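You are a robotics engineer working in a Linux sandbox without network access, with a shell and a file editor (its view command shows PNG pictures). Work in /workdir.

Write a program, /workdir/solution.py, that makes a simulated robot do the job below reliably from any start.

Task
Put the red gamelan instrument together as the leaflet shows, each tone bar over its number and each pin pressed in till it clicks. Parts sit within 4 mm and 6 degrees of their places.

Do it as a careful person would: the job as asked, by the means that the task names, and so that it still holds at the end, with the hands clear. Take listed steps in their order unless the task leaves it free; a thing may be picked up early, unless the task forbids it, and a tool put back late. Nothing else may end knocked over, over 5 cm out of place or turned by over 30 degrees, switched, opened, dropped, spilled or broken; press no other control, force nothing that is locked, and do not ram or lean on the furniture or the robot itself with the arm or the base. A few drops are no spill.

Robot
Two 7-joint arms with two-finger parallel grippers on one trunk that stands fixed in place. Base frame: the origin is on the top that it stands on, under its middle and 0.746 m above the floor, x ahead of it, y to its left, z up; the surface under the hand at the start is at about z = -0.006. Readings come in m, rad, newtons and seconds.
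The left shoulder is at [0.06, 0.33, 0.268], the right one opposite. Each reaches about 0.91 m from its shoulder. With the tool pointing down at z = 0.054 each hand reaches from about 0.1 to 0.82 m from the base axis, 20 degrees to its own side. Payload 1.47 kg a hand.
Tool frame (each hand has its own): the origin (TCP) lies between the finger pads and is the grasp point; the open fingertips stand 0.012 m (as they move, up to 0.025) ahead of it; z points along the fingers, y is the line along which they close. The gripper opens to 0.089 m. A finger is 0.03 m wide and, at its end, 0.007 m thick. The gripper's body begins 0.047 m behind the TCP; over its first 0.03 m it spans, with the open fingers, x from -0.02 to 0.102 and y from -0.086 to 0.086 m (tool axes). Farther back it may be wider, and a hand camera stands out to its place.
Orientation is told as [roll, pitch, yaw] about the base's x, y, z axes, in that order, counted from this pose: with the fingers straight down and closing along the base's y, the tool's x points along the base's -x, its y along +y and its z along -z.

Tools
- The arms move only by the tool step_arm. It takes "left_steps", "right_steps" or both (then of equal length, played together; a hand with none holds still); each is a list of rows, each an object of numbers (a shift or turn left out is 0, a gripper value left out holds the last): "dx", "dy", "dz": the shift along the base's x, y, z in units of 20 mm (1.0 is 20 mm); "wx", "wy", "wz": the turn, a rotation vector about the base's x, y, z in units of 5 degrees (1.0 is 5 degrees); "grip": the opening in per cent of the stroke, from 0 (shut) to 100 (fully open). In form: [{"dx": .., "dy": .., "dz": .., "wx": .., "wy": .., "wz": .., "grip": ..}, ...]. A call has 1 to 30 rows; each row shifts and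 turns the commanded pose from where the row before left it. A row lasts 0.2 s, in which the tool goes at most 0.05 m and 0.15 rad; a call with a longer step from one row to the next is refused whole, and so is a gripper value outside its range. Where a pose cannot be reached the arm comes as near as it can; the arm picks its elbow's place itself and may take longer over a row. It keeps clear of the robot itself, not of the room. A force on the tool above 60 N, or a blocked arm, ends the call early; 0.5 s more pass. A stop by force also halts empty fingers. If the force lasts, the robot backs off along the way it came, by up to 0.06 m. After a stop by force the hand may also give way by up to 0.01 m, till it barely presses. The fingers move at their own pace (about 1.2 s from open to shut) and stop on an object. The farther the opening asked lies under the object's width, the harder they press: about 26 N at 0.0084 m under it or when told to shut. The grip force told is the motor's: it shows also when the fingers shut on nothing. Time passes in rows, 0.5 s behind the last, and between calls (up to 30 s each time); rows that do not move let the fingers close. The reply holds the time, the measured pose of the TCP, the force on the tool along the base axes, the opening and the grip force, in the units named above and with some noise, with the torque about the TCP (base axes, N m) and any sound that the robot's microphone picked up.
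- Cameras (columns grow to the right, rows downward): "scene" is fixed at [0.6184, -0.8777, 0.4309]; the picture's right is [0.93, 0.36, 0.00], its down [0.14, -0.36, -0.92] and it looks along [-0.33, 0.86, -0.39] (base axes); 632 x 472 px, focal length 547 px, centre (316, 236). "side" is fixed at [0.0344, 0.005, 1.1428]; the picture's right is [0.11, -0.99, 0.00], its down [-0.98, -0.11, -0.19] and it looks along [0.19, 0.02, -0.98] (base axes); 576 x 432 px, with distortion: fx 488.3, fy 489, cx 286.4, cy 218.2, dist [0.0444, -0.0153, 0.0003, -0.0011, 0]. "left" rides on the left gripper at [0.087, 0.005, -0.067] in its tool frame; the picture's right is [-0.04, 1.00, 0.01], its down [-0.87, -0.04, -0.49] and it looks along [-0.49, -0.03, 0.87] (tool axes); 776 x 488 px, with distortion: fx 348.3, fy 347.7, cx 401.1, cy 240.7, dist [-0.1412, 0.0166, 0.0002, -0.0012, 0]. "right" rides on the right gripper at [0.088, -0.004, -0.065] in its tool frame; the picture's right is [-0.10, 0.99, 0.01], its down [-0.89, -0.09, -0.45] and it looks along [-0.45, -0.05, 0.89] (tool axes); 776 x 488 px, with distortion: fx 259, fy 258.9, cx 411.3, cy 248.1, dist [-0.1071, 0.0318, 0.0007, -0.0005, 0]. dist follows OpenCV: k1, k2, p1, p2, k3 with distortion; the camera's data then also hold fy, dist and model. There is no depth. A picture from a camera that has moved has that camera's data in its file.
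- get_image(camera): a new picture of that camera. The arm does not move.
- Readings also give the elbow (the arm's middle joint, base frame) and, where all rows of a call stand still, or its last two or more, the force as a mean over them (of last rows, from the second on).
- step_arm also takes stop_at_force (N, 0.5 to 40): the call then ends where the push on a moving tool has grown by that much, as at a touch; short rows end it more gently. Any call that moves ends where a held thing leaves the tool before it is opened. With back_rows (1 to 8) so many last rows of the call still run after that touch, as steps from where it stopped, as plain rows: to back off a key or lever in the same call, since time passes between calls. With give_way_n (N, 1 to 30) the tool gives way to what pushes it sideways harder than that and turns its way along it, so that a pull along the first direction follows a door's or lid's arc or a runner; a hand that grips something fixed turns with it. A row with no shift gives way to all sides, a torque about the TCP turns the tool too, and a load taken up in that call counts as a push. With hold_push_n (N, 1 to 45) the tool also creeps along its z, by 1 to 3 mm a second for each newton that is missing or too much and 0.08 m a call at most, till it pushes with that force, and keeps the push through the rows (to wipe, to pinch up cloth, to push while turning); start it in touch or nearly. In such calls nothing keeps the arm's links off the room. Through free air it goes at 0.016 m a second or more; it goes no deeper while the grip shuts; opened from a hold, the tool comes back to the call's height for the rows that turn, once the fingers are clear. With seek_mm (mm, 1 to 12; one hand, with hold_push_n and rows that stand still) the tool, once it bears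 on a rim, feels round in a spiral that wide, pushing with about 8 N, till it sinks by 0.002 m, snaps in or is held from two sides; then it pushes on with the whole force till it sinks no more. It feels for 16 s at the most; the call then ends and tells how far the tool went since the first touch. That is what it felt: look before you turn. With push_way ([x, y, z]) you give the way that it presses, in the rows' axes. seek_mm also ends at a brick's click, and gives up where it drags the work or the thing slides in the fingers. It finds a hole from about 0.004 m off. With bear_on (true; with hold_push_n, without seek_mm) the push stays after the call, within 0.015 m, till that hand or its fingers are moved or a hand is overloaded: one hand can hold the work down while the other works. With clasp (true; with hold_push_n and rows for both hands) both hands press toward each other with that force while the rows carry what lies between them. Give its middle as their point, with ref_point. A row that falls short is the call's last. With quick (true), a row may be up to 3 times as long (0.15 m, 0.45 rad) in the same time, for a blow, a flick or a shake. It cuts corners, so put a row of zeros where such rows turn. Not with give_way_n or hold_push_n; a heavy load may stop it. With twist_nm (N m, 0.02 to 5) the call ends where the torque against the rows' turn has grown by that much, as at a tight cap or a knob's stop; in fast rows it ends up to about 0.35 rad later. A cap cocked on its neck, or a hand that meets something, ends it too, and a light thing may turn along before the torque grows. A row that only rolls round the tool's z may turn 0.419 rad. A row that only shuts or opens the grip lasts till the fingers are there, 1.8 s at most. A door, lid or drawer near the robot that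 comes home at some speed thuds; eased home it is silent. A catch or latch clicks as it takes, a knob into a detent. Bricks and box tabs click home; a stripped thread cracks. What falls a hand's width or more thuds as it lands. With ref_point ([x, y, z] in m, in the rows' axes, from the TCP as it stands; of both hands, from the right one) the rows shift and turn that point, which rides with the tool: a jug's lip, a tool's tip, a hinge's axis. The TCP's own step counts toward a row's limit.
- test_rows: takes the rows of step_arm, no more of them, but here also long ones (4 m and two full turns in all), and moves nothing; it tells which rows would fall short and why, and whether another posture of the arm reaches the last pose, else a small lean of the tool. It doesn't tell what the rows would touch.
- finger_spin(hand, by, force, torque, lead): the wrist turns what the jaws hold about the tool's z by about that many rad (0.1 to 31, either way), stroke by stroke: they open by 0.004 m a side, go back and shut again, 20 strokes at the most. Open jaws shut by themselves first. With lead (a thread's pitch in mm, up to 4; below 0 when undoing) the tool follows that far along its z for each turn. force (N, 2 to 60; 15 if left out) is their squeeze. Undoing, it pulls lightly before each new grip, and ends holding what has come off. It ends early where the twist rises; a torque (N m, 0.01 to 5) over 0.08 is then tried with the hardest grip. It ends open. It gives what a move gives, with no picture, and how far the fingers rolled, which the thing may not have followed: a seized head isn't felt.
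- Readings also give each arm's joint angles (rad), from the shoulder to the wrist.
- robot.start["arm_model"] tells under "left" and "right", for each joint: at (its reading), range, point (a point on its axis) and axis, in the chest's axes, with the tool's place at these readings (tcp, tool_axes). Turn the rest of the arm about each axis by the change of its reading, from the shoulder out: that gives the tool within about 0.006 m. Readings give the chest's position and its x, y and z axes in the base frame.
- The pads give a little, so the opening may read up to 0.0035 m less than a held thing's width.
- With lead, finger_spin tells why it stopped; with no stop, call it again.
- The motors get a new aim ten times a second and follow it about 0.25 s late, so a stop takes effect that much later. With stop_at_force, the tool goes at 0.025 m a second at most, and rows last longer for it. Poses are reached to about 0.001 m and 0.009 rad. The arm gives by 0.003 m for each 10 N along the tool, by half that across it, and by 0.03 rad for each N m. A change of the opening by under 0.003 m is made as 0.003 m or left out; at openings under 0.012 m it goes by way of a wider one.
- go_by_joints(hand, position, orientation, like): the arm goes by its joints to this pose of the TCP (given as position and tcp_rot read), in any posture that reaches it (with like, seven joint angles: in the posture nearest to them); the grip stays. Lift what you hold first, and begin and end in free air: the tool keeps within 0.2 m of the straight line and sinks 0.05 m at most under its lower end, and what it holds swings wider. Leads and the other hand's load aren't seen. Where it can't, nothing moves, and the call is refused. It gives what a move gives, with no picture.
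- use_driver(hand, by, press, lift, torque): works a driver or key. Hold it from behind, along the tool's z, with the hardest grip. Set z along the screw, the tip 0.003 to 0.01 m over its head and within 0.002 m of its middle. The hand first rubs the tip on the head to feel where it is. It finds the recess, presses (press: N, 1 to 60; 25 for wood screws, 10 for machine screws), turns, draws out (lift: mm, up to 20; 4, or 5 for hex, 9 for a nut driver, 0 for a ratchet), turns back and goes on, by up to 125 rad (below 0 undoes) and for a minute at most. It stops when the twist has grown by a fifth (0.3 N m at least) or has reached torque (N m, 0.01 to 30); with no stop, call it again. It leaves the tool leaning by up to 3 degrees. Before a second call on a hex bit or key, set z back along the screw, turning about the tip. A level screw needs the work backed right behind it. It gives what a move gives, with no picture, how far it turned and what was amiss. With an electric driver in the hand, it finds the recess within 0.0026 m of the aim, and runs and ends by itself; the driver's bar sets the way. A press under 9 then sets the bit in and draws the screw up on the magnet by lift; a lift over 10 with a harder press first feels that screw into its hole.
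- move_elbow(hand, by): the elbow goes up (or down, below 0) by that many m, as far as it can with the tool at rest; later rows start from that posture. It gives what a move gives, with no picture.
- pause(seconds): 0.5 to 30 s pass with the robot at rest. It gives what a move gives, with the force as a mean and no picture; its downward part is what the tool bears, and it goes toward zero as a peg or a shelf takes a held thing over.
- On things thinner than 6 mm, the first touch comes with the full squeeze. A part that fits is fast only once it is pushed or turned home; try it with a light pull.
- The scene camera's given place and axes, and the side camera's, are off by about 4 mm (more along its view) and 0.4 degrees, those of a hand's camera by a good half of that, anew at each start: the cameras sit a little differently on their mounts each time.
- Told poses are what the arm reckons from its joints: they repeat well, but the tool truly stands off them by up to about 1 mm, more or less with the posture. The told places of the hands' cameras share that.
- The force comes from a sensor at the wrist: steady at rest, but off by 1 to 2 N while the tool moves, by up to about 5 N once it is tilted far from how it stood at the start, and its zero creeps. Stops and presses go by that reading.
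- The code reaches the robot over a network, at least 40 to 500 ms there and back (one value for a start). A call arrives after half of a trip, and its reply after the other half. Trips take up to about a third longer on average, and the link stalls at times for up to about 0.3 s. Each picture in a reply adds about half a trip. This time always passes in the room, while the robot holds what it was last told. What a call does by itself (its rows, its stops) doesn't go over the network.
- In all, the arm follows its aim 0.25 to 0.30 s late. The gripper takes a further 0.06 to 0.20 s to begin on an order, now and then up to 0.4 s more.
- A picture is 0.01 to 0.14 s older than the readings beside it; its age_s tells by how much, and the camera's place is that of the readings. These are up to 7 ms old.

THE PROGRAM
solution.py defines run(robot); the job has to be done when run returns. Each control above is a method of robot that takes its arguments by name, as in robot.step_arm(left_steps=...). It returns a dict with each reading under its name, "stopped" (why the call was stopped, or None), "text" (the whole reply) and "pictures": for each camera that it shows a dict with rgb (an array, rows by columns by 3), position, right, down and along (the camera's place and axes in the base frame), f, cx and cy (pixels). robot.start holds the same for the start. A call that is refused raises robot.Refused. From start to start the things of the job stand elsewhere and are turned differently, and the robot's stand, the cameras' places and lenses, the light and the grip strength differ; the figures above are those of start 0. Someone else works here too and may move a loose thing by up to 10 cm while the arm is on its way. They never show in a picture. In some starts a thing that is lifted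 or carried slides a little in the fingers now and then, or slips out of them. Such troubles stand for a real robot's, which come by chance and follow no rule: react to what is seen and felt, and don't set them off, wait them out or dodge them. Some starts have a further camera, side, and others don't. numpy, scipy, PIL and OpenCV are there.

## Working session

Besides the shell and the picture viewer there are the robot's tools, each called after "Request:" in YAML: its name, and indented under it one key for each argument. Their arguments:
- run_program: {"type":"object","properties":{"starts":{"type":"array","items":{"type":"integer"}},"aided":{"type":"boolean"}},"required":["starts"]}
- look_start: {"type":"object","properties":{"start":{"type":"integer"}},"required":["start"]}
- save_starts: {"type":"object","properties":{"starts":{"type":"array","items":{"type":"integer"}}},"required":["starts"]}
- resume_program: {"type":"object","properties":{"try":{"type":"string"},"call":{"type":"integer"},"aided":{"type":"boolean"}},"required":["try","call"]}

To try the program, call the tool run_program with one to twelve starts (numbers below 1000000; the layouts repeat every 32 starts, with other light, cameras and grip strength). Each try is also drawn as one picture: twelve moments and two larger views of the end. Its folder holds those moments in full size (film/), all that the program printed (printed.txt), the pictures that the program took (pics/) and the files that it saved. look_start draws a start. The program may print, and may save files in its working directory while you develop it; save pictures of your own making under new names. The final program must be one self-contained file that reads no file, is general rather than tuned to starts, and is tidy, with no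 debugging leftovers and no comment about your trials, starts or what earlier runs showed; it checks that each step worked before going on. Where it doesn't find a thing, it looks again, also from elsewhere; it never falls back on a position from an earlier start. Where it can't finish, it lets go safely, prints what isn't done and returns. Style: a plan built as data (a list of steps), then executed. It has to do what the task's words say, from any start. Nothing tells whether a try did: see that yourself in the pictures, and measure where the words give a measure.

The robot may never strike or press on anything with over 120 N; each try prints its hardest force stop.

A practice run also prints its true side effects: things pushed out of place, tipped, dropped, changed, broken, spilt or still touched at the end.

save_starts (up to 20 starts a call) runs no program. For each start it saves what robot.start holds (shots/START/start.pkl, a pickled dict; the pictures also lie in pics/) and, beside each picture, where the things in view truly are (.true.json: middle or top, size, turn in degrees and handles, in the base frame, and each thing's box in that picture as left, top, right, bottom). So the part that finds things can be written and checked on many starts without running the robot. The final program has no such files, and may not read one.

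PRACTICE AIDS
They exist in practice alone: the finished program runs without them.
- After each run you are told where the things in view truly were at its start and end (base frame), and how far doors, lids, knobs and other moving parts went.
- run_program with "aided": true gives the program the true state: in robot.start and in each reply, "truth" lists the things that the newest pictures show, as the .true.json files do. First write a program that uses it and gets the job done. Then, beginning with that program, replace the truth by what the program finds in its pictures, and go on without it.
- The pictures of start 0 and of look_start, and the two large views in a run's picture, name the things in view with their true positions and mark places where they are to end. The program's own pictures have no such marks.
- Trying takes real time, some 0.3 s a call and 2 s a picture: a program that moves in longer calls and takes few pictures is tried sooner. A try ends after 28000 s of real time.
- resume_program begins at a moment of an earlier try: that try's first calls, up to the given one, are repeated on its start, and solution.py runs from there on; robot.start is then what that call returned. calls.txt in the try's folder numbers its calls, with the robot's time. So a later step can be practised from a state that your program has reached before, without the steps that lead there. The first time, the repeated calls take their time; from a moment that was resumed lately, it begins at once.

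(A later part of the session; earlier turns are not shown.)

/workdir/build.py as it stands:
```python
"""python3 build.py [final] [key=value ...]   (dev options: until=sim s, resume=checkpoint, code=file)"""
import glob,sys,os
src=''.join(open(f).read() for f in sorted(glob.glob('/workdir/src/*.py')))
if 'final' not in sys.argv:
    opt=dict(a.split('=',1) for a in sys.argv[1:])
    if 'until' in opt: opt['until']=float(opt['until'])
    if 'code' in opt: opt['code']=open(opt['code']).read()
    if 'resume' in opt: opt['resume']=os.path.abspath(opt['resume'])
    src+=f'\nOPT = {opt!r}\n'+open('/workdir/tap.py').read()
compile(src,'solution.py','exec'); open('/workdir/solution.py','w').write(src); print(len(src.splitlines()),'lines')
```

```bash
cd /workdir && grep -n 'trial\|guess' src/*.py | cut -c1-200; sed -i 's/\btrials\b/guesses/g; s/\btrial\b/guess/g' src/*.py && grep -n 'guess' src/*.py | cut -c1-200; python3 build.py until=2800; df -h /workdir | tail -1; du -sh runs
```

```text
src/20_view.py:131:            trials = [params, *(params + np.diag(1e-3 * spread))]
src/20_view.py:132:            pixels = view.project(np.array([model(trial, view).mean(1) for trial in trials]))
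src/25_shape.py:84:            trials = pivots @ nudge(twists) @ inv(pivots) @ frames[:, None]
src/25_shape.py:85:            scores = self.match(views, trials, width)
src/25_shape.py:86:            frames = trials[np.arange(len(frames)), scores.argmax(1)]
src/40_kinds.py:115:    def guesses(self, views, table_z, wanted):
src/40_kinds.py:129:        for frames in self.guesses(views, table_z, wanted):
src/40_kinds.py:221:        trials = [(bar, frame @ pose(at=(bar.hole_y - self.hole_y) * EY)) for bar in self.family]
src/40_kinds.py:222:        trials.sort(key=lambda trial: -trial[0].shape.match(views, trial[1], self.slack))
src/40_kinds.py:223:        part = clearest([Kind.polish(bar, views, frame[None]) for bar, frame in trials[:3]])
src/20_view.py:131:            guesses = [params, *(params + np.diag(1e-3 * spread))]
src/20_view.py:132:            pixels = view.project(np.array([model(guess, view).mean(1) for guess in guesses]))
src/25_shape.py:84:            guesses = pivots @ nudge(twists) @ inv(pivots) @ frames[:, None]
src/25_shape.py:85:            scores = self.match(views, guesses, width)
src/25_shape.py:86:            frames = guesses[np.arange(len(frames)), scores.argmax(1)]
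src/40_kinds.py:115:    def guesses(self, views, table_z, wanted):
src/40_kinds.py:129:        for frames in self.guesses(views, table_z, wanted):
src/40_kinds.py:221:        guesses = [(bar, frame @ pose(at=(bar.hole_y - self.hole_y) * EY)) for bar in self.family]
src/40_kinds.py:222:        guesses.sort(key=lambda guess: -guess[0].shape.match(views, guess[1], self.slack))
src/40_kinds.py:223:        part = clearest([Kind.polish(bar, views, frame[None]) for bar, frame in guesses[:3]])
2206 lines
/dev/vda        252G   23G   60G  28% /
20G	runs
```

Request:
run_program:
  starts: [86,88,92,93,94,95,101,115]

```text
start 86: the program ran to its end; ended at 1795 s after 828 calls; force stops 0; side effects: none; picture: runs/030_start86/film.png
truly, at the start (base frame, m): saron trough middle [0.252, 0.108, 0.035], turned -85.0 degrees; tone bar middle [0.365, -0.267, 0.023], turned -7.0 degrees; tone bar middle [0.212, 0.491, 0.02], turned 178.0 degrees; tone bar middle [0.302, -0.265, 0.023], turned -1.0 degrees; tone bar middle [0.28, 0.498, 0.02], turned -179.0 degrees; tone bar middle [0.174, -0.287, 0.023], turned 9.0 degrees; tone bar middle [0.225, -0.275, 0.023], turned -172.0 degrees; tone bar middle [0.143, 0.504, 0.02], turned 159.0 degrees; end scroll middle [0.413, 0.439, 0.021], turned 132.0 degrees; end scroll middle [0.016, -0.133, 0.017], turned -101.0 degrees; wooden mallet middle [0.388, -0.364, 0.01], turned 2.0 degrees; bar pin middle [0.384, 0.067, 0.005], turned -10.0 degrees; bar pin middle [0.466, 0.231, 0.005], turned 105.0 degrees; bar pin middle [0.478, 0.061, 0.005], turned -7.0 degrees; bar pin middle [0.571, -0.118, 0.005], turned 105.0 degrees; bar pin middle [0.472, 0.133, 0.005], turned 73.0 degrees
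truly, at the end (base frame, m): saron trough middle [0.252, 0.108, 0.035], turned -85.0 degrees; tone bar middle [0.261, 0.278, 0.058], turned -84.0 degrees; tone bar middle [0.265, 0.221, 0.058], turned -85.0 degrees; tone bar middle [0.27, 0.167, 0.058], turned -85.0 degrees; tone bar middle [0.275, 0.109, 0.058], turned -85.0 degrees; tone bar middle [0.281, 0.056, 0.058], turned -84.0 degrees; tone bar middle [0.286, -0.001, 0.058], turned -84.0 degrees; tone bar middle [0.29, -0.058, 0.058], turned -85.0 degrees; end scroll middle [0.297, -0.116, 0.076], turned -85.0 degrees; end scroll middle [0.255, 0.337, 0.076], turned 95.0 degrees; wooden mallet middle [0.171, 0.108, 0.031], turned -84.0 degrees; bar pin middle [0.26, -0.06, 0.056], turned 108.0 degrees; bar pin middle [0.225, 0.162, 0.055], turned -90.0 degrees; bar pin middle [0.217, 0.218, 0.056], turned 92.0 degrees; bar pin middle [0.208, 0.273, 0.056], turned -167.0 degrees; bar pin middle [0.234, 0.107, 0.055], turned 81.0 degrees
Trying to fit the left scroll: the scroll cannot be fitted as it is held
The instrument is complete.
real 2473 cpu 189 sim 1795 calls 828 MB 350

start 88: the program ran to its end; ended at 1364 s after 752 calls; force stops 0; side effects: none; picture: runs/030_start88/film.png
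truly, at the start (base frame, m): saron trough middle [0.307, 0.194, 0.031], turned -86.0 degrees; tone bar middle [0.271, -0.132, 0.019], turned 166.0 degrees; tone bar middle [0.349, 0.588, 0.019], turned -13.0 degrees; tone bar middle [0.193, 0.604, 0.019], turned -179.0 degrees; tone bar middle [0.28, 0.575, 0.019], turned -4.0 degrees; tone bar middle [0.417, 0.555, 0.019], turned 161.0 degrees; tone bar middle [0.324, -0.175, 0.019], turned -15.0 degrees; tone bar middle [0.202, -0.109, 0.019], turned 145.0 degrees; end scroll middle [0.503, 0.593, 0.013], turned 17.0 degrees; end scroll middle [0.594, -0.126, 0.013], turned -113.0 degrees; wooden mallet middle [0.469, -0.149, 0.022], turned -104.0 degrees; bar pin middle [0.507, 0.146, 0.001], turned 0.0 degrees; bar pin middle [0.539, 0.164, 0.001], turned 7.0 degrees; bar pin middle [0.159, 0.31, 0.002], turned -26.0 degrees; bar pin middle [0.636, -0.009, 0.002], turned 178.0 degrees; bar pin middle [0.523, 0.204, 0.001], turned 67.0 degrees
truly, at the end (base frame, m): saron trough middle [0.307, 0.194, 0.031], turned -86.0 degrees; tone bar middle [0.32, 0.358, 0.054], turned -86.0 degrees; tone bar middle [0.323, 0.305, 0.054], turned -86.0 degrees; tone bar middle [0.327, 0.249, 0.054], turned -86.0 degrees; tone bar middle [0.331, 0.195, 0.054], turned -86.0 degrees; tone bar middle [0.335, 0.141, 0.054], turned -85.0 degrees; tone bar middle [0.339, 0.087, 0.054], turned -86.0 degrees; tone bar middle [0.343, 0.032, 0.054], turned -86.0 degrees; end scroll middle [0.315, 0.416, 0.07], turned 94.0 degrees; end scroll middle [0.346, -0.024, 0.07], turned -86.0 degrees; wooden mallet middle [0.23, 0.195, 0.027], turned -86.0 degrees; bar pin middle [0.268, 0.355, 0.051], turned 86.0 degrees; bar pin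 middle [0.29, 0.193, 0.051], turned 102.0 degrees; bar pin middle [0.297, 0.139, 0.051], turned 146.0 degrees; bar pin middle [0.304, 0.085, 0.051], turned -77.0 degrees; bar pin middle [0.283, 0.247, 0.051], turned 86.0 degrees
Trying to press in the pin of tone bar 1: the pin is no longer where it was
The instrument is complete.
real 2048 cpu 213 sim 1364 calls 752 MB 343

start 92: the program ran to its end; ended at 1568 s after 829 calls; force stops 0; side effects: none; picture: runs/030_start92/film.png
truly, at the start (base frame, m): saron trough middle [0.315, 0.194, 0.03], turned -85.0 degrees; tone bar middle [0.247, 0.56, 0.014], turned -155.0 degrees; tone bar middle [0.121, 0.543, 0.014], turned 22.0 degrees; tone bar middle [0.325, -0.173, 0.015], turned 27.0 degrees; tone bar middle [0.274, -0.19, 0.015], turned 25.0 degrees; tone bar middle [0.197, 0.54, 0.014], turned -153.0 degrees; tone bar middle [0.396, -0.149, 0.015], turned -147.0 degrees; tone bar middle [0.308, 0.59, 0.014], turned -160.0 degrees; end scroll middle [0.631, 0.499, 0.011], turned -89.0 degrees; end scroll middle [0.684, -0.114, 0.011], turned -33.0 degrees; wooden mallet middle [0.553, -0.26, 0.004], turned -174.0 degrees; bar pin middle [0.52, 0.332, -0.001], turned -10.0 degrees; bar pin middle [0.535, 0.087, -0.001], turned -155.0 degrees; bar pin middle [0.528, 0.242, -0.001], turned -59.0 degrees; bar pin middle [0.664, -0.071, -0.001], turned 136.0 degrees; bar pin middle [0.451, 0.202, -0.001], turned -99.0 degrees
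truly, at the end (base frame, m): saron trough middle [0.315, 0.194, 0.03], turned -85.0 degrees; tone bar middle [0.324, 0.369, 0.054], turned -84.0 degrees; tone bar middle [0.33, 0.312, 0.054], turned -84.0 degrees; tone bar middle [0.334, 0.254, 0.054], turned -85.0 degrees; tone bar middle [0.34, 0.195, 0.054], turned -85.0 degrees; tone bar middle [0.345, 0.138, 0.054], turned -85.0 degrees; tone bar middle [0.351, 0.08, 0.054], turned -84.0 degrees; tone bar middle [0.356, 0.022, 0.054], turned -85.0 degrees; end scroll middle [0.363, -0.038, 0.072], turned -85.0 degrees; end scroll middle [0.318, 0.43, 0.072], turned 96.0 degrees; wooden mallet middle [0.231, 0.194, 0.026], turned -84.0 degrees; bar pin middle [0.297, 0.192, 0.051], turned -90.0 degrees; bar pin middle [0.279, 0.307, 0.051], turned 93.0 degrees; bar pin middle [0.306, 0.134, 0.051], turned -89.0 degrees; bar pin middle [0.27, 0.364, 0.051], turned 80.0 degrees; bar pin middle [0.324, 0.019, 0.051], turned -94.0 degrees
Trying to press in the pin of tone bar 7: the fingers did not get hold of the pin
Trying to fit the left scroll: the left hand did not get hold of the scroll
The instrument is complete.
real 2224 cpu 215 sim 1568 calls 829 MB 343

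start 93: the program ran to its end; ended at 1623 s after 882 calls; force stops 0; side effects: none; picture: runs/030_start93/film.png
truly, at the start (base frame, m): saron trough middle [0.289, 0.02, 0.038], turned -87.0 degrees; tone bar middle [0.314, 0.373, 0.024], turned 1.0 degrees; tone bar middle [0.302, -0.392, 0.021], turned -19.0 degrees; tone bar middle [0.437, 0.392, 0.024], turned 177.0 degrees; tone bar middle [0.373, 0.395, 0.024], turned 5.0 degrees; tone bar middle [0.241, 0.378, 0.024], turned -167.0 degrees; tone bar middle [0.373, -0.412, 0.021], turned -16.0 degrees; tone bar middle [0.231, -0.379, 0.021], turned -6.0 degrees; end scroll middle [0.025, 0.219, 0.019], turned 119.0 degrees; end scroll middle [0.463, -0.175, 0.054], turned 99.0 degrees; wooden mallet middle [0.595, -0.278, 0.011], turned -155.0 degrees; bar pin middle [0.558, 0.302, 0.006], turned 54.0 degrees; bar pin middle [0.498, -0.083, 0.006], turned 88.0 degrees; bar pin middle [0.529, -0.187, 0.006], turned -161.0 degrees; bar pin middle [0.462, -0.112, 0.006], turned -11.0 degrees; bar pin middle [0.424, 0.013, 0.006], turned -82.0 degrees
truly, at the end (base frame, m): saron trough middle [0.289, 0.02, 0.038], turned -87.0 degrees; tone bar middle [0.308, 0.198, 0.063], turned -88.0 degrees; tone bar middle [0.31, 0.139, 0.063], turned -87.0 degrees; tone bar middle [0.312, 0.079, 0.063], turned -88.0 degrees; tone bar middle [0.316, 0.02, 0.063], turned -88.0 degrees; tone bar middle [0.317, -0.037, 0.063], turned -87.0 degrees; tone bar middle [0.321, -0.098, 0.063], turned -88.0 degrees; tone bar middle [0.323, -0.156, 0.063], turned -88.0 degrees; end scroll middle [0.304, 0.261, 0.081], turned 93.0 degrees; end scroll middle [0.326, -0.219, 0.081], turned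 -87.0 degrees; wooden mallet middle [0.204, 0.024, 0.034], turned -88.0 degrees; bar pin middle [0.258, 0.137, 0.06], turned -84.0 degrees; bar pin middle [0.252, 0.196, 0.06], turned -81.0 degrees; bar pin middle [0.289, -0.158, 0.06], turned 77.0 degrees; bar pin middle [0.264, 0.078, 0.06], turned -78.0 degrees; bar pin middle [0.283, -0.099, 0.06], turned 84.0 degrees
Trying to press in the pin of tone bar 1: the fingers did not get hold of the pin
Trying to press in the pin of tone bar 6: the fingers did not get hold of the pin
Trying to press in the pin of tone bar 7: the pin is no longer where it was
The instrument is complete.
real 2278 cpu 247 sim 1623 calls 882 MB 344

start 94: the program ran to its end; ended at 1521 s after 736 calls; force stops 0; side effects: none; picture: runs/030_start94/film.png
truly, at the start (base frame, m): saron trough middle [0.331, -0.114, 0.031], turned -87.0 degrees; tone bar middle [0.235, -0.52, 0.019], turned 179.0 degrees; tone bar middle [0.163, 0.198, 0.016], turned -168.0 degrees; tone bar middle [0.314, -0.515, 0.019], turned 11.0 degrees; tone bar middle [0.305, 0.225, 0.016], turned -176.0 degrees; tone bar middle [0.362, 0.223, 0.016], turned -174.0 degrees; tone bar middle [0.234, 0.224, 0.016], turned 23.0 degrees; tone bar middle [0.156, -0.522, 0.019], turned -177.0 degrees; end scroll middle [0.48, 0.087, 0.046], turned -102.0 degrees; end scroll middle [0.517, -0.311, 0.046], turned 66.0 degrees; wooden mallet middle [0.435, -0.53, 0.022], turned -88.0 degrees; bar pin middle [0.49, 0.275, 0.001], turned -39.0 degrees; bar pin middle [0.458, -0.139, 0.001], turned 98.0 degrees; bar pin middle [0.179, 0.052, 0.001], turned 116.0 degrees; bar pin middle [0.531, 0.2, 0.001], turned 62.0 degrees; bar pin middle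 [0.555, -0.035, 0.001], turned 50.0 degrees
truly, at the end (base frame, m): saron trough middle [0.331, -0.114, 0.031], turned -87.0 degrees; tone bar middle [0.348, 0.054, 0.054], turned -87.0 degrees; tone bar middle [0.349, -0.002, 0.054], turned -87.0 degrees; tone bar middle [0.352, -0.057, 0.054], turned -87.0 degrees; tone bar middle [0.355, -0.113, 0.054], turned -87.0 degrees; tone bar middle [0.357, -0.169, 0.054], turned -88.0 degrees; tone bar middle [0.36, -0.223, 0.054], turned -87.0 degrees; tone bar middle [0.361, -0.278, 0.054], turned -87.0 degrees; end scroll middle [0.366, -0.337, 0.071], turned -87.0 degrees; end scroll middle [0.345, 0.112, 0.071], turned 93.0 degrees; wooden mallet middle [0.252, -0.11, 0.027], turned -87.0 degrees; bar pin middle [0.296, 0.051, 0.051], turned -82.0 degrees; bar pin middle [0.331, -0.28, 0.051], turned 105.0 degrees; bar pin middle [0.313, -0.114, 0.052], turned 100.0 degrees; bar pin middle [0.302, -0.004, 0.051], turned -83.0 degrees; bar pin middle [0.308, -0.059, 0.051], turned -83.0 degrees
Trying to press in the pin of tone bar 1: the pin is no longer where it was
Trying to press in the pin of tone bar 7: the fingers did not get hold of the pin
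The instrument is complete.
real 2179 cpu 203 sim 1521 calls 736 MB 349

start 95: the program ran to its end; ended at 1335 s after 731 calls; force stops 0; side effects: none; picture: runs/030_start95/film.png
truly, at the start (base frame, m): saron trough middle [0.311, 0.205, 0.037], turned -96.0 degrees; tone bar middle [0.174, 0.585, 0.024], turned -178.0 degrees; tone bar middle [0.192, -0.207, 0.025], turned 178.0 degrees; tone bar middle [0.326, 0.588, 0.024], turned 170.0 degrees; tone bar middle [0.267, -0.218, 0.025], turned 163.0 degrees; tone bar middle [0.126, -0.215, 0.025], turned -175.0 degrees; tone bar middle [0.395, 0.595, 0.024], turned -173.0 degrees; tone bar middle [0.271, 0.595, 0.024], turned 175.0 degrees; end scroll middle [0.509, 0.452, 0.019], turned -125.0 degrees; end scroll middle [0.591, -0.107, 0.019], turned 75.0 degrees; wooden mallet middle [0.362, -0.165, 0.027], turned -90.0 degrees; bar pin middle [0.607, 0.552, 0.007], turned 54.0 degrees; bar pin middle [0.523, 0.336, 0.007], turned 29.0 degrees; bar pin middle [0.479, -0.105, 0.007], turned -171.0 degrees; bar pin middle [0.146, 0.113, 0.007], turned -130.0 degrees; bar pin middle [0.514, 0.118, 0.007], turned 140.0 degrees
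truly, at the end (base frame, m): saron trough middle [0.311, 0.205, 0.037], turned -96.0 degrees; tone bar middle [0.351, 0.366, 0.06], turned -96.0 degrees; tone bar middle [0.346, 0.312, 0.06], turned -95.0 degrees; tone bar middle [0.341, 0.257, 0.06], turned -96.0 degrees; tone bar middle [0.336, 0.203, 0.06], turned -96.0 degrees; tone bar middle [0.329, 0.147, 0.06], turned -95.0 degrees; tone bar middle [0.324, 0.092, 0.06], turned -96.0 degrees; tone bar middle [0.319, 0.038, 0.06], turned -95.0 degrees; end scroll middle [0.313, -0.02, 0.077], turned -95.0 degrees; end scroll middle [0.357, 0.425, 0.077], turned 84.0 degrees; wooden mallet middle [0.234, 0.22, 0.033], turned -96.0 degrees; bar pin middle [0.296, 0.262, 0.057], turned -94.0 degrees; bar pin middle [0.294, 0.206, 0.057], turned -86.0 degrees; bar pin middle [0.298, 0.317, 0.057], turned -79.0 degrees; bar pin middle [0.287, 0.041, 0.057], turned -89.0 degrees; bar pin middle [0.292, 0.152, 0.057], turned -91.0 degrees
Trying to lay tone bar 5 over its number: the tone bar 5 has turned in the fingers
The instrument is complete.
real 1950 cpu 172 sim 1335 calls 731 MB 344

start 101: the program ran to its end; ended at 1619 s after 743 calls; force stops 0; side effects: none; picture: runs/030_start101/film.png
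truly, at the start (base frame, m): saron trough middle [0.306, 0.183, 0.037], turned -96.0 degrees; tone bar middle [0.155, -0.166, 0.023], turned 152.0 degrees; tone bar middle [0.374, 0.555, 0.023], turned -174.0 degrees; tone bar middle [0.243, -0.207, 0.023], turned -14.0 degrees; tone bar middle [0.223, 0.553, 0.023], turned -177.0 degrees; tone bar middle [0.305, 0.541, 0.023], turned -11.0 degrees; tone bar middle [0.111, -0.131, 0.023], turned 150.0 degrees; tone bar middle [0.443, 0.549, 0.023], turned -174.0 degrees; end scroll middle [0.589, 0.494, 0.018], turned 179.0 degrees; end scroll middle [0.149, 0.078, 0.018], turned -163.0 degrees; wooden mallet middle [0.351, -0.203, 0.027], turned -75.0 degrees; bar pin middle [0.438, 0.224, 0.006], turned 163.0 degrees; bar pin middle [0.511, 0.026, 0.006], turned -61.0 degrees; bar pin middle [0.543, 0.275, 0.006], turned -86.0 degrees; bar pin middle [0.463, 0.018, 0.006], turned 7.0 degrees; bar pin middle [0.446, 0.276, 0.006], turned 59.0 degrees
truly, at the end (base frame, m): saron trough middle [0.306, 0.183, 0.037], turned -96.0 degrees; tone bar middle [0.348, 0.351, 0.06], turned -96.0 degrees; tone bar middle [0.343, 0.293, 0.06], turned -96.0 degrees; tone bar middle [0.336, 0.237, 0.06], turned -96.0 degrees; tone bar middle [0.331, 0.179, 0.06], turned -96.0 degrees; tone bar middle [0.326, 0.122, 0.06], turned -96.0 degrees; tone bar middle [0.32, 0.066, 0.06], turned -95.0 degrees; tone bar middle [0.314, 0.01, 0.06], turned -95.0 degrees; end scroll middle [0.308, -0.049, 0.078], turned -96.0 degrees; end scroll middle [0.353, 0.41, 0.078], turned 84.0 degrees; wooden mallet middle [0.227, 0.198, 0.033], turned -96.0 degrees; bar pin middle [0.284, 0.071, 0.058], turned 72.0 degrees; bar pin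 middle [0.292, 0.299, 0.058], turned -112.0 degrees; bar pin middle [0.288, 0.184, 0.057], turned 10.0 degrees; bar pin middle [0.29, 0.242, 0.058], turned -107.0 degrees; bar pin middle [0.286, 0.127, 0.057], turned -81.0 degrees
Trying to lay tone bar 5 over its number: the tone bar 5 slipped
Trying to press in the pin of tone bar 4: the pin slipped
Trying to press in the pin of tone bar 4: the left arm was stopped: stopped (left hand): the held thing left the tool; the commanded pose is now the measured one
The instrument is complete.
real 2229 cpu 206 sim 1619 calls 743 MB 338

start 115: the program ran to its end; ended at 2804 s after 1313 calls; force stops 0; side effects: none; picture: runs/030_start115/film.png
truly, at the start (base frame, m): saron trough middle [0.241, -0.234, 0.027], turned -92.0 degrees; tone bar middle [0.057, -0.588, 0.014], turned -36.0 degrees; tone bar middle [0.155, 0.213, 0.015], turned 171.0 degrees; tone bar middle [0.204, -0.628, 0.014], turned 172.0 degrees; tone bar middle [0.219, 0.179, 0.015], turned -16.0 degrees; tone bar middle [0.129, -0.621, 0.014], turned -16.0 degrees; tone bar middle [0.308, 0.155, 0.015], turned 172.0 degrees; tone bar middle [-0.017, -0.58, 0.014], turned 141.0 degrees; end scroll middle [0.533, 0.05, 0.009], turned -24.0 degrees; end scroll middle [0.396, -0.436, 0.041], turned 110.0 degrees; wooden mallet middle [0.465, -0.63, 0.003], turned -85.0 degrees; bar pin middle [0.371, -0.125, -0.002], turned -3.0 degrees; bar pin middle [0.444, 0.193, -0.002], turned 39.0 degrees; bar pin middle [0.448, -0.185, -0.002], turned 87.0 degrees; bar pin middle [0.077, -0.184, -0.002], turned -158.0 degrees; bar pin middle [0.316, -0.509, -0.002], turned -33.0 degrees
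truly, at the end (base frame, m): saron trough middle [0.241, -0.234, 0.027], turned -92.0 degrees; tone bar middle [0.27, -0.072, 0.05], turned -92.0 degrees; tone bar middle [0.269, -0.128, 0.05], turned -92.0 degrees; tone bar middle [0.267, -0.181, 0.05], turned -92.0 degrees; tone bar middle [0.266, -0.235, 0.05], turned -92.0 degrees; tone bar middle [0.263, -0.29, 0.05], turned -92.0 degrees; tone bar middle [0.262, -0.343, 0.05], turned -92.0 degrees; tone bar middle [0.259, -0.397, 0.05], turned -92.0 degrees; end scroll middle [0.258, -0.454, 0.066], turned -91.0 degrees; end scroll middle [0.272, -0.015, 0.066], turned 89.0 degrees; wooden mallet middle [0.23, -0.528, 0.003], turned -6.0 degrees; bar pin middle [0.227, -0.342, 0.047], turned -81.0 degrees; bar pin middle [0.221, -0.125, 0.047], turned 82.0 degrees; bar pin middle [0.225, -0.287, 0.047], turned -77.0 degrees; bar pin middle [0.223, -0.179, 0.047], turned 101.0 degrees; bar pin middle [0.224, -0.233, 0.047], turned -98.0 degrees
Trying to press in the pin of tone bar 3: the fingers did not get hold of the pin
Trying to fit the right scroll: the scroll does not go in
Trying to lay the mallet in its cradles: the mallet slipped
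Trying to lay the mallet in its cradles: the left hand was stopped: stopped in row 3 (left hand): the arm was blocked (forearm on something outside); the commanded pose is now the measured one
Trying to lay the mallet in its cradles: the left hand was stopped: stopped in row 4 (left hand): the arm was blocked (forearm on something outside); the commanded pose is now the measured one
Trying to lay the mallet in its cradles: the mallet slipped
Trying to lay the mallet in its cradles: no mallet could be fetched
Trying to lay the mallet in its cradles: no mallet could be fetched
Trying to lay the mallet in its cradles: no mallet could be fetched
halted
real 3715 cpu 367 sim 2804 calls 1313 MB 348
```

```bash
cd /workdir && n=$(grep -n 'carry_out.*mallet' runs/030_start115/log.txt | head -1 | cut -d: -f1); tail -n +$n runs/030_start115/log.txt | grep -v '\]    \. ' | cut -c1-190 | head -120
```

```text
[847 1704s] >> carry_out e142 lay the mallet in its cradles
[853 1716s] take_stock e143 mallet 0.07 -> <mallet [ 464.4 -630.6    3.8] 0.88> (0.3s)
[853 1716s] choose e144 <mallet [ 464.4 -630.6    3.8] 0.88> -> Way(8.2 right use 2 c 0.0 w 12 o 24) (4.3s)
[853 1716s] >> pick_up e145 <mallet [ 464.4 -630.6    3.8] 0.88> Way(8.2 right use 2 c 0.0 w 12 o 24)
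[862 1739s] >> set_down e146 right
[877 1774s] take_stock e147 mallet 0.07 -> <mallet [500.9 168.6   3.9] 0.90> (0.2s)
[877 1774s] choose e148 <mallet [500.9 168.6   3.9] 0.90> -> Way(11.3 right use 2 c 0.0 w 12 o 24) (4.1s)
[877 1774s] >> pick_up e149 <mallet [500.9 168.6   3.9] 0.90> Way(11.3 right use 2 c 0.0 w 12 o 24)
[887 1802s] >> set_down e150 right
[901 1831s] take_stock e151 mallet 0.07 -> <mallet [408.9 248.    4. ] 0.85> (0.3s)
[901 1831s] choose e152 <mallet [408.9 248.    4. ] 0.85> -> Way(14.2 left use 2 c 0.0 w 12 o 24) (5.0s)
[901 1831s] make_room e153 <mallet [408.9 248.    4. ] 0.85> -> False (0.0s)
[901 1831s] >> pick_up e154 <mallet [408.9 248.    4. ] 0.85> Way(14.2 left use 2 c 0.0 w 12 o 24)
[909 1855s] >> set_down e155 left
[910 1857s] !! set_down e155 the mallet slipped
[910 1857s] !! carry_out e142 the mallet slipped
[910 1857s] >> carry_out e156 lay the mallet in its cradles
[918 1870s] take_stock e157 mallet 0.07 -> <mallet [381.2 202.7   4.4] 0.91> (0.7s)
[918 1870s] choose e158 <mallet [381.2 202.7   4.4] 0.91> -> Way(17.2 right use 2 c 0.0 w 12 o 24) (7.9s)
[918 1870s] make_room e159 <mallet [381.2 202.7   4.4] 0.91> -> False (0.0s)
[918 1870s] >> pick_up e160 <mallet [381.2 202.7   4.4] 0.91> Way(17.2 right use 2 c 0.0 w 12 o 24)
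[926 1896s] >> set_down e161 right
[940 1923s] take_stock e162 mallet 0.07 -> <mallet [379.8  96.5   4.2] 0.85> (0.2s)
[940 1923s] choose e163 <mallet [379.8  96.5   4.2] 0.85> -> Way(20.2 left use 2 c 0.0 w 12 o 24) (4.8s)
[940 1923s] make_room e164 <mallet [379.8  96.5   4.2] 0.85> -> False (0.0s)
[940 1923s] >> pick_up e165 <mallet [379.8  96.5   4.2] 0.85> Way(20.2 left use 2 c 0.0 w 12 o 24)
[948 1946s] >> set_down e166 left
[959 1973s] !! carry_out e156 the left hand was stopped: stopped in row 3 (left hand): the arm was blocked (forearm on something outside); the commanded pose is now the measured one
[959 1973s] >> carry_out e167 lay the mallet in its cradles
[964 1982s] !! carry_out e167 the left hand was stopped: stopped in row 4 (left hand): the arm was blocked (forearm on something outside); the commanded pose is now the measured one
[964 1982s] >> carry_out e168 lay the mallet in its cradles
[970 1988s] take_stock e169 mallet 0.07 -> <mallet [326.4 293.9   3.8] 0.84> (0.4s)
[970 1988s] choose e170 <mallet [326.4 293.9   3.8] 0.84> -> Way(23.3 left use 2 c 0.0 w 12 o 24) (6.4s)
[970 1988s] make_room e171 <mallet [326.4 293.9   3.8] 0.84> -> False (0.0s)
[970 1988s] >> pick_up e172 <mallet [326.4 293.9   3.8] 0.84> Way(23.3 left use 2 c 0.0 w 12 o 24)
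[978 2015s] >> set_down e173 left
[992 2042s] take_stock e174 mallet 0.07 -> <mallet [ 110.7 -101.4    4.3] 0.86> (0.3s)
[992 2042s] choose e175 <mallet [ 110.7 -101.4    4.3] 0.86> -> Way(26.3 right use 2 c 0.0 w 12 o 24) (5.7s)
[992 2042s] make_room e176 <mallet [ 110.7 -101.4    4.3] 0.86> -> False (0.0s)
[992 2042s] >> pick_up e177 <mallet [ 110.7 -101.4    4.3] 0.86> Way(26.3 right use 2 c 0.0 w 12 o 24)
[1003 2073s] >> set_down e178 right
[1017 2102s] take_stock e179 mallet 0.07 -> <mallet [536.1 104.3   4. ] 0.88> (0.4s)
[1017 2102s] choose e180 <mallet [536.1 104.3   4. ] 0.88> -> Way(29.2 left use 2 c 0.0 w 12 o 24) (8.3s)
[1017 2102s] make_room e181 <mallet [536.1 104.3   4. ] 0.88> -> False (0.0s)
[1017 2102s] >> pick_up e182 <mallet [536.1 104.3   4. ] 0.88> Way(29.2 left use 2 c 0.0 w 12 o 24)
[1025 2129s] >> set_down e183 left
[1037 2154s] take_stock e184 mallet 0.07 -> <mallet [443.9 219.8   4. ] 0.89> (0.3s)
[1037 2154s] choose e185 <mallet [443.9 219.8   4. ] 0.89> -> Way(32.3 right use 2 c 0.0 w 12 o 24) (6.0s)
[1037 2154s] make_room e186 <mallet [443.9 219.8   4. ] 0.89> -> False (0.0s)
[1037 2154s] >> pick_up e187 <mallet [443.9 219.8   4. ] 0.89> Way(32.3 right use 2 c 0.0 w 12 o 24)
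[1047 2184s] >> set_down e188 right
[1049 2194s] !! set_down e188 the mallet slipped
[1049 2194s] !! carry_out e168 the mallet slipped
[1050 2195s] >> carry_out e189 lay the mallet in its cradles
[1057 2206s] take_stock e190 mallet 0.07 -> <mallet [271.1  44.8   4.8] 0.89> (0.6s)
[1057 2206s] choose e191 <mallet [271.1  44.8   4.8] 0.89> -> Way(35.7 right use 2 c 0.1 w 12 o 24) (0.9s)
[1057 2206s] make_room e192 <mallet [271.1  44.8   4.8] 0.89> -> False (0.0s)
[1057 2206s] >> pick_up e193 <mallet [271.1  44.8   4.8] 0.89> Way(35.7 right use 2 c 0.1 w 12 o 24)
[1066 2229s] >> set_down e194 right
[1078 2254s] take_stock e195 mallet 0.07 -> <mallet [129.8  43.1   4.5] 0.87> (0.3s)
[1078 2254s] choose e196 <mallet [129.8  43.1   4.5] 0.87> -> Way(38.3 right use 2 c 0.0 w 12 o 24) (4.1s)
[1078 2254s] make_room e197 <mallet [129.8  43.1   4.5] 0.87> -> False (0.0s)
[1078 2254s] >> pick_up e198 <mallet [129.8  43.1   4.5] 0.87> Way(38.3 right use 2 c 0.0 w 12 o 24)
[1087 2278s] >> set_down e199 right
[1099 2303s] take_stock e200 mallet 0.07 -> <mallet [  83.  -119.4    4.5] 0.92> (0.2s)
[1099 2303s] choose e201 <mallet [  83.  -119.4    4.5] 0.92> -> Way(41.3 left use 2 c 0.0 w 12 o 24) (1.4s)
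[1099 2303s] make_room e202 <mallet [  83.  -119.4    4.5] 0.92> -> False (0.0s)
[1099 2303s] >> pick_up e203 <mallet [  83.  -119.4    4.5] 0.92> Way(41.3 left use 2 c 0.0 w 12 o 24)
[1109 2327s] >> set_down e204 left
[1123 2357s] take_stock e205 mallet 0.07 -> <mallet [402.3 -55.8   4.3] 0.83> (0.5s)
[1123 2357s] choose e206 <mallet [402.3 -55.8   4.3] 0.83> -> Way(44.2 right use 2 c 0.0 w 12 o 24) (4.2s)
[1123 2357s] make_room e207 <mallet [402.3 -55.8   4.3] 0.83> -> False (0.0s)
[1123 2357s] >> pick_up e208 <mallet [402.3 -55.8   4.3] 0.83> Way(44.2 right use 2 c 0.0 w 12 o 24)
[1132 2382s] >> set_down e209 right
[1137 2397s] !! carry_out e189 no mallet could be fetched
[1138 2399s] >> carry_out e210 lay the mallet in its cradles
[1146 2410s] take_stock e211 mallet 0.07 -> <mallet [556.7  87.6   3.9] 0.85> (0.3s)
[1146 2410s] choose e212 <mallet [556.7  87.6   3.9] 0.85> -> Way(47.2 left use 2 c 0.0 w 12 o 24) (4.5s)
[1146 2410s] make_room e213 <mallet [556.7  87.6   3.9] 0.85> -> False (0.0s)
[1146 2410s] >> pick_up e214 <mallet [556.7  87.6   3.9] 0.85> Way(47.2 left use 2 c 0.0 w 12 o 24)
[1154 2432s] >> set_down e215 left
[1166 2457s] take_stock e216 mallet 0.07 -> <mallet [274.  305.8   4. ] 0.92> (0.3s)
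[1166 2457s] choose e217 <mallet [274.  305.8   4. ] 0.92> -> Way(50.4 left use 2 c 0.0 w 12 o 24) (2.6s)
[1166 2457s] make_room e218 <mallet [274.  305.8   4. ] 0.92> -> False (0.0s)
[1166 2457s] >> pick_up e219 <mallet [274.  305.8   4. ] 0.92> Way(50.4 left use 2 c 0.0 w 12 o 24)
[1174 2479s] >> set_down e220 left
[1186 2504s] take_stock e221 mallet 0.07 -> <mallet [582.1 253.9   4.1] 0.89> (0.4s)
[1186 2504s] choose e222 <mallet [582.1 253.9   4.1] 0.89> -> Way(53.2 left use 2 c 0.0 w 12 o 24) (1.8s)
[1186 2504s] make_room e223 <mallet [582.1 253.9   4.1] 0.89> -> False (0.0s)
[1186 2504s] >> pick_up e224 <mallet [582.1 253.9   4.1] 0.89> Way(53.2 left use 2 c 0.0 w 12 o 24)
[1194 2524s] >> set_down e225 left
[1206 2548s] take_stock e226 mallet 0.07 -> <mallet [381.7 104.4   4.6] 0.91> (0.3s)
[1206 2548s] choose e227 <mallet [381.7 104.4   4.6] 0.91> -> Way(56.2 left use 2 c 0.0 w 12 o 24) (5.7s)
[1206 2548s] make_room e228 <mallet [381.7 104.4   4.6] 0.91> -> False (0.0s)
[1206 2548s] >> pick_up e229 <mallet [381.7 104.4   4.6] 0.91> Way(56.2 left use 2 c 0.0 w 12 o 24)
[1214 2572s] >> set_down e230 left
[1218 2584s] !! carry_out e210 no mallet could be fetched
[1219 2585s] >> carry_out e231 lay the mallet in its cradles
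[1226 2595s] take_stock e232 mallet 0.07 ->  (0.3s)
[1226 2595s] take_stock e233 mallet 0.2 -> <mallet [217.   88.6   4. ] 0.87> (1.5s)
[1233 2607s] take_stock e234 mallet 0.07 -> <mallet [216.8  89.    4.4] 0.84> (0.4s)
[1233 2607s] choose e235 <mallet [216.8  89.    4.4] 0.84> -> Way(60.1 right use 2 c 0.0 w 12 o 18) (5.7s)
[1233 2607s] make_room e236 <mallet [216.8  89.    4.4] 0.84> -> False (0.0s)
[1233 2607s] >> pick_up e237 <mallet [216.8  89.    4.4] 0.84> Way(60.1 right use 2 c 0.0 w 12 o 18)
[1242 2631s] >> set_down e238 right
[1254 2656s] take_stock e239 mallet 0.07 -> <mallet [ 529.  -604.7    4. ] 0.90> (0.4s)
[1254 2656s] choose e240 <mallet [ 529.  -604.7    4. ] 0.90> -> Way(62.2 right use 2 c 0.0 w 12 o 24) (5.8s)
[1254 2656s] make_room e241 <mallet [ 529.  -604.7    4. ] 0.90> -> False (0.0s)
[1254 2656s] >> pick_up e242 <mallet [ 529.  -604.7    4. ] 0.90> Way(62.2 right use 2 c 0.0 w 12 o 24)
[1262 2680s] >> set_down e243 right
[1273 2702s] take_stock e244 mallet 0.07 -> <mallet [ 412.7 -526.9   18.5] 0.78> (0.5s)
[1273 2702s] choose e245 <mallet [ 412.7 -526.9   18.5] 0.78> -> Way(65.8 right use 2 c 0.0 w 12 o 24) (4.6s)
[1273 2702s] make_room e246 <mallet [ 412.7 -526.9   18.5] 0.78> -> False (0.0s)
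[1273 2702s] >> pick_up e247 <mallet [ 412.7 -526.9   18.5] 0.78> Way(65.8 right use 2 c 0.0 w 12 o 24)
[1281 2725s] >> set_down e248 right
[1293 2751s] take_stock e249 mallet 0.07 -> <mallet [ 581.  -723.7    4.2] 0.92> (0.3s)
[1293 2751s] choose e250 <mallet [ 581.  -723.7    4.2] 0.92> -> Way(68.2 right use 2 c 0.0 w 12 o 24) (5.0s)
[1293 2751s] make_room e251 <mallet [ 581.  -723.7    4.2] 0.92> -> False (0.0s)
[1293 2751s] >> pick_up e252 <mallet [ 581.  -723.7    4.2] 0.92> Way(68.2 right use 2 c 0.0 w 12 o 24)
[1301 2774s] >> set_down e253 right
```

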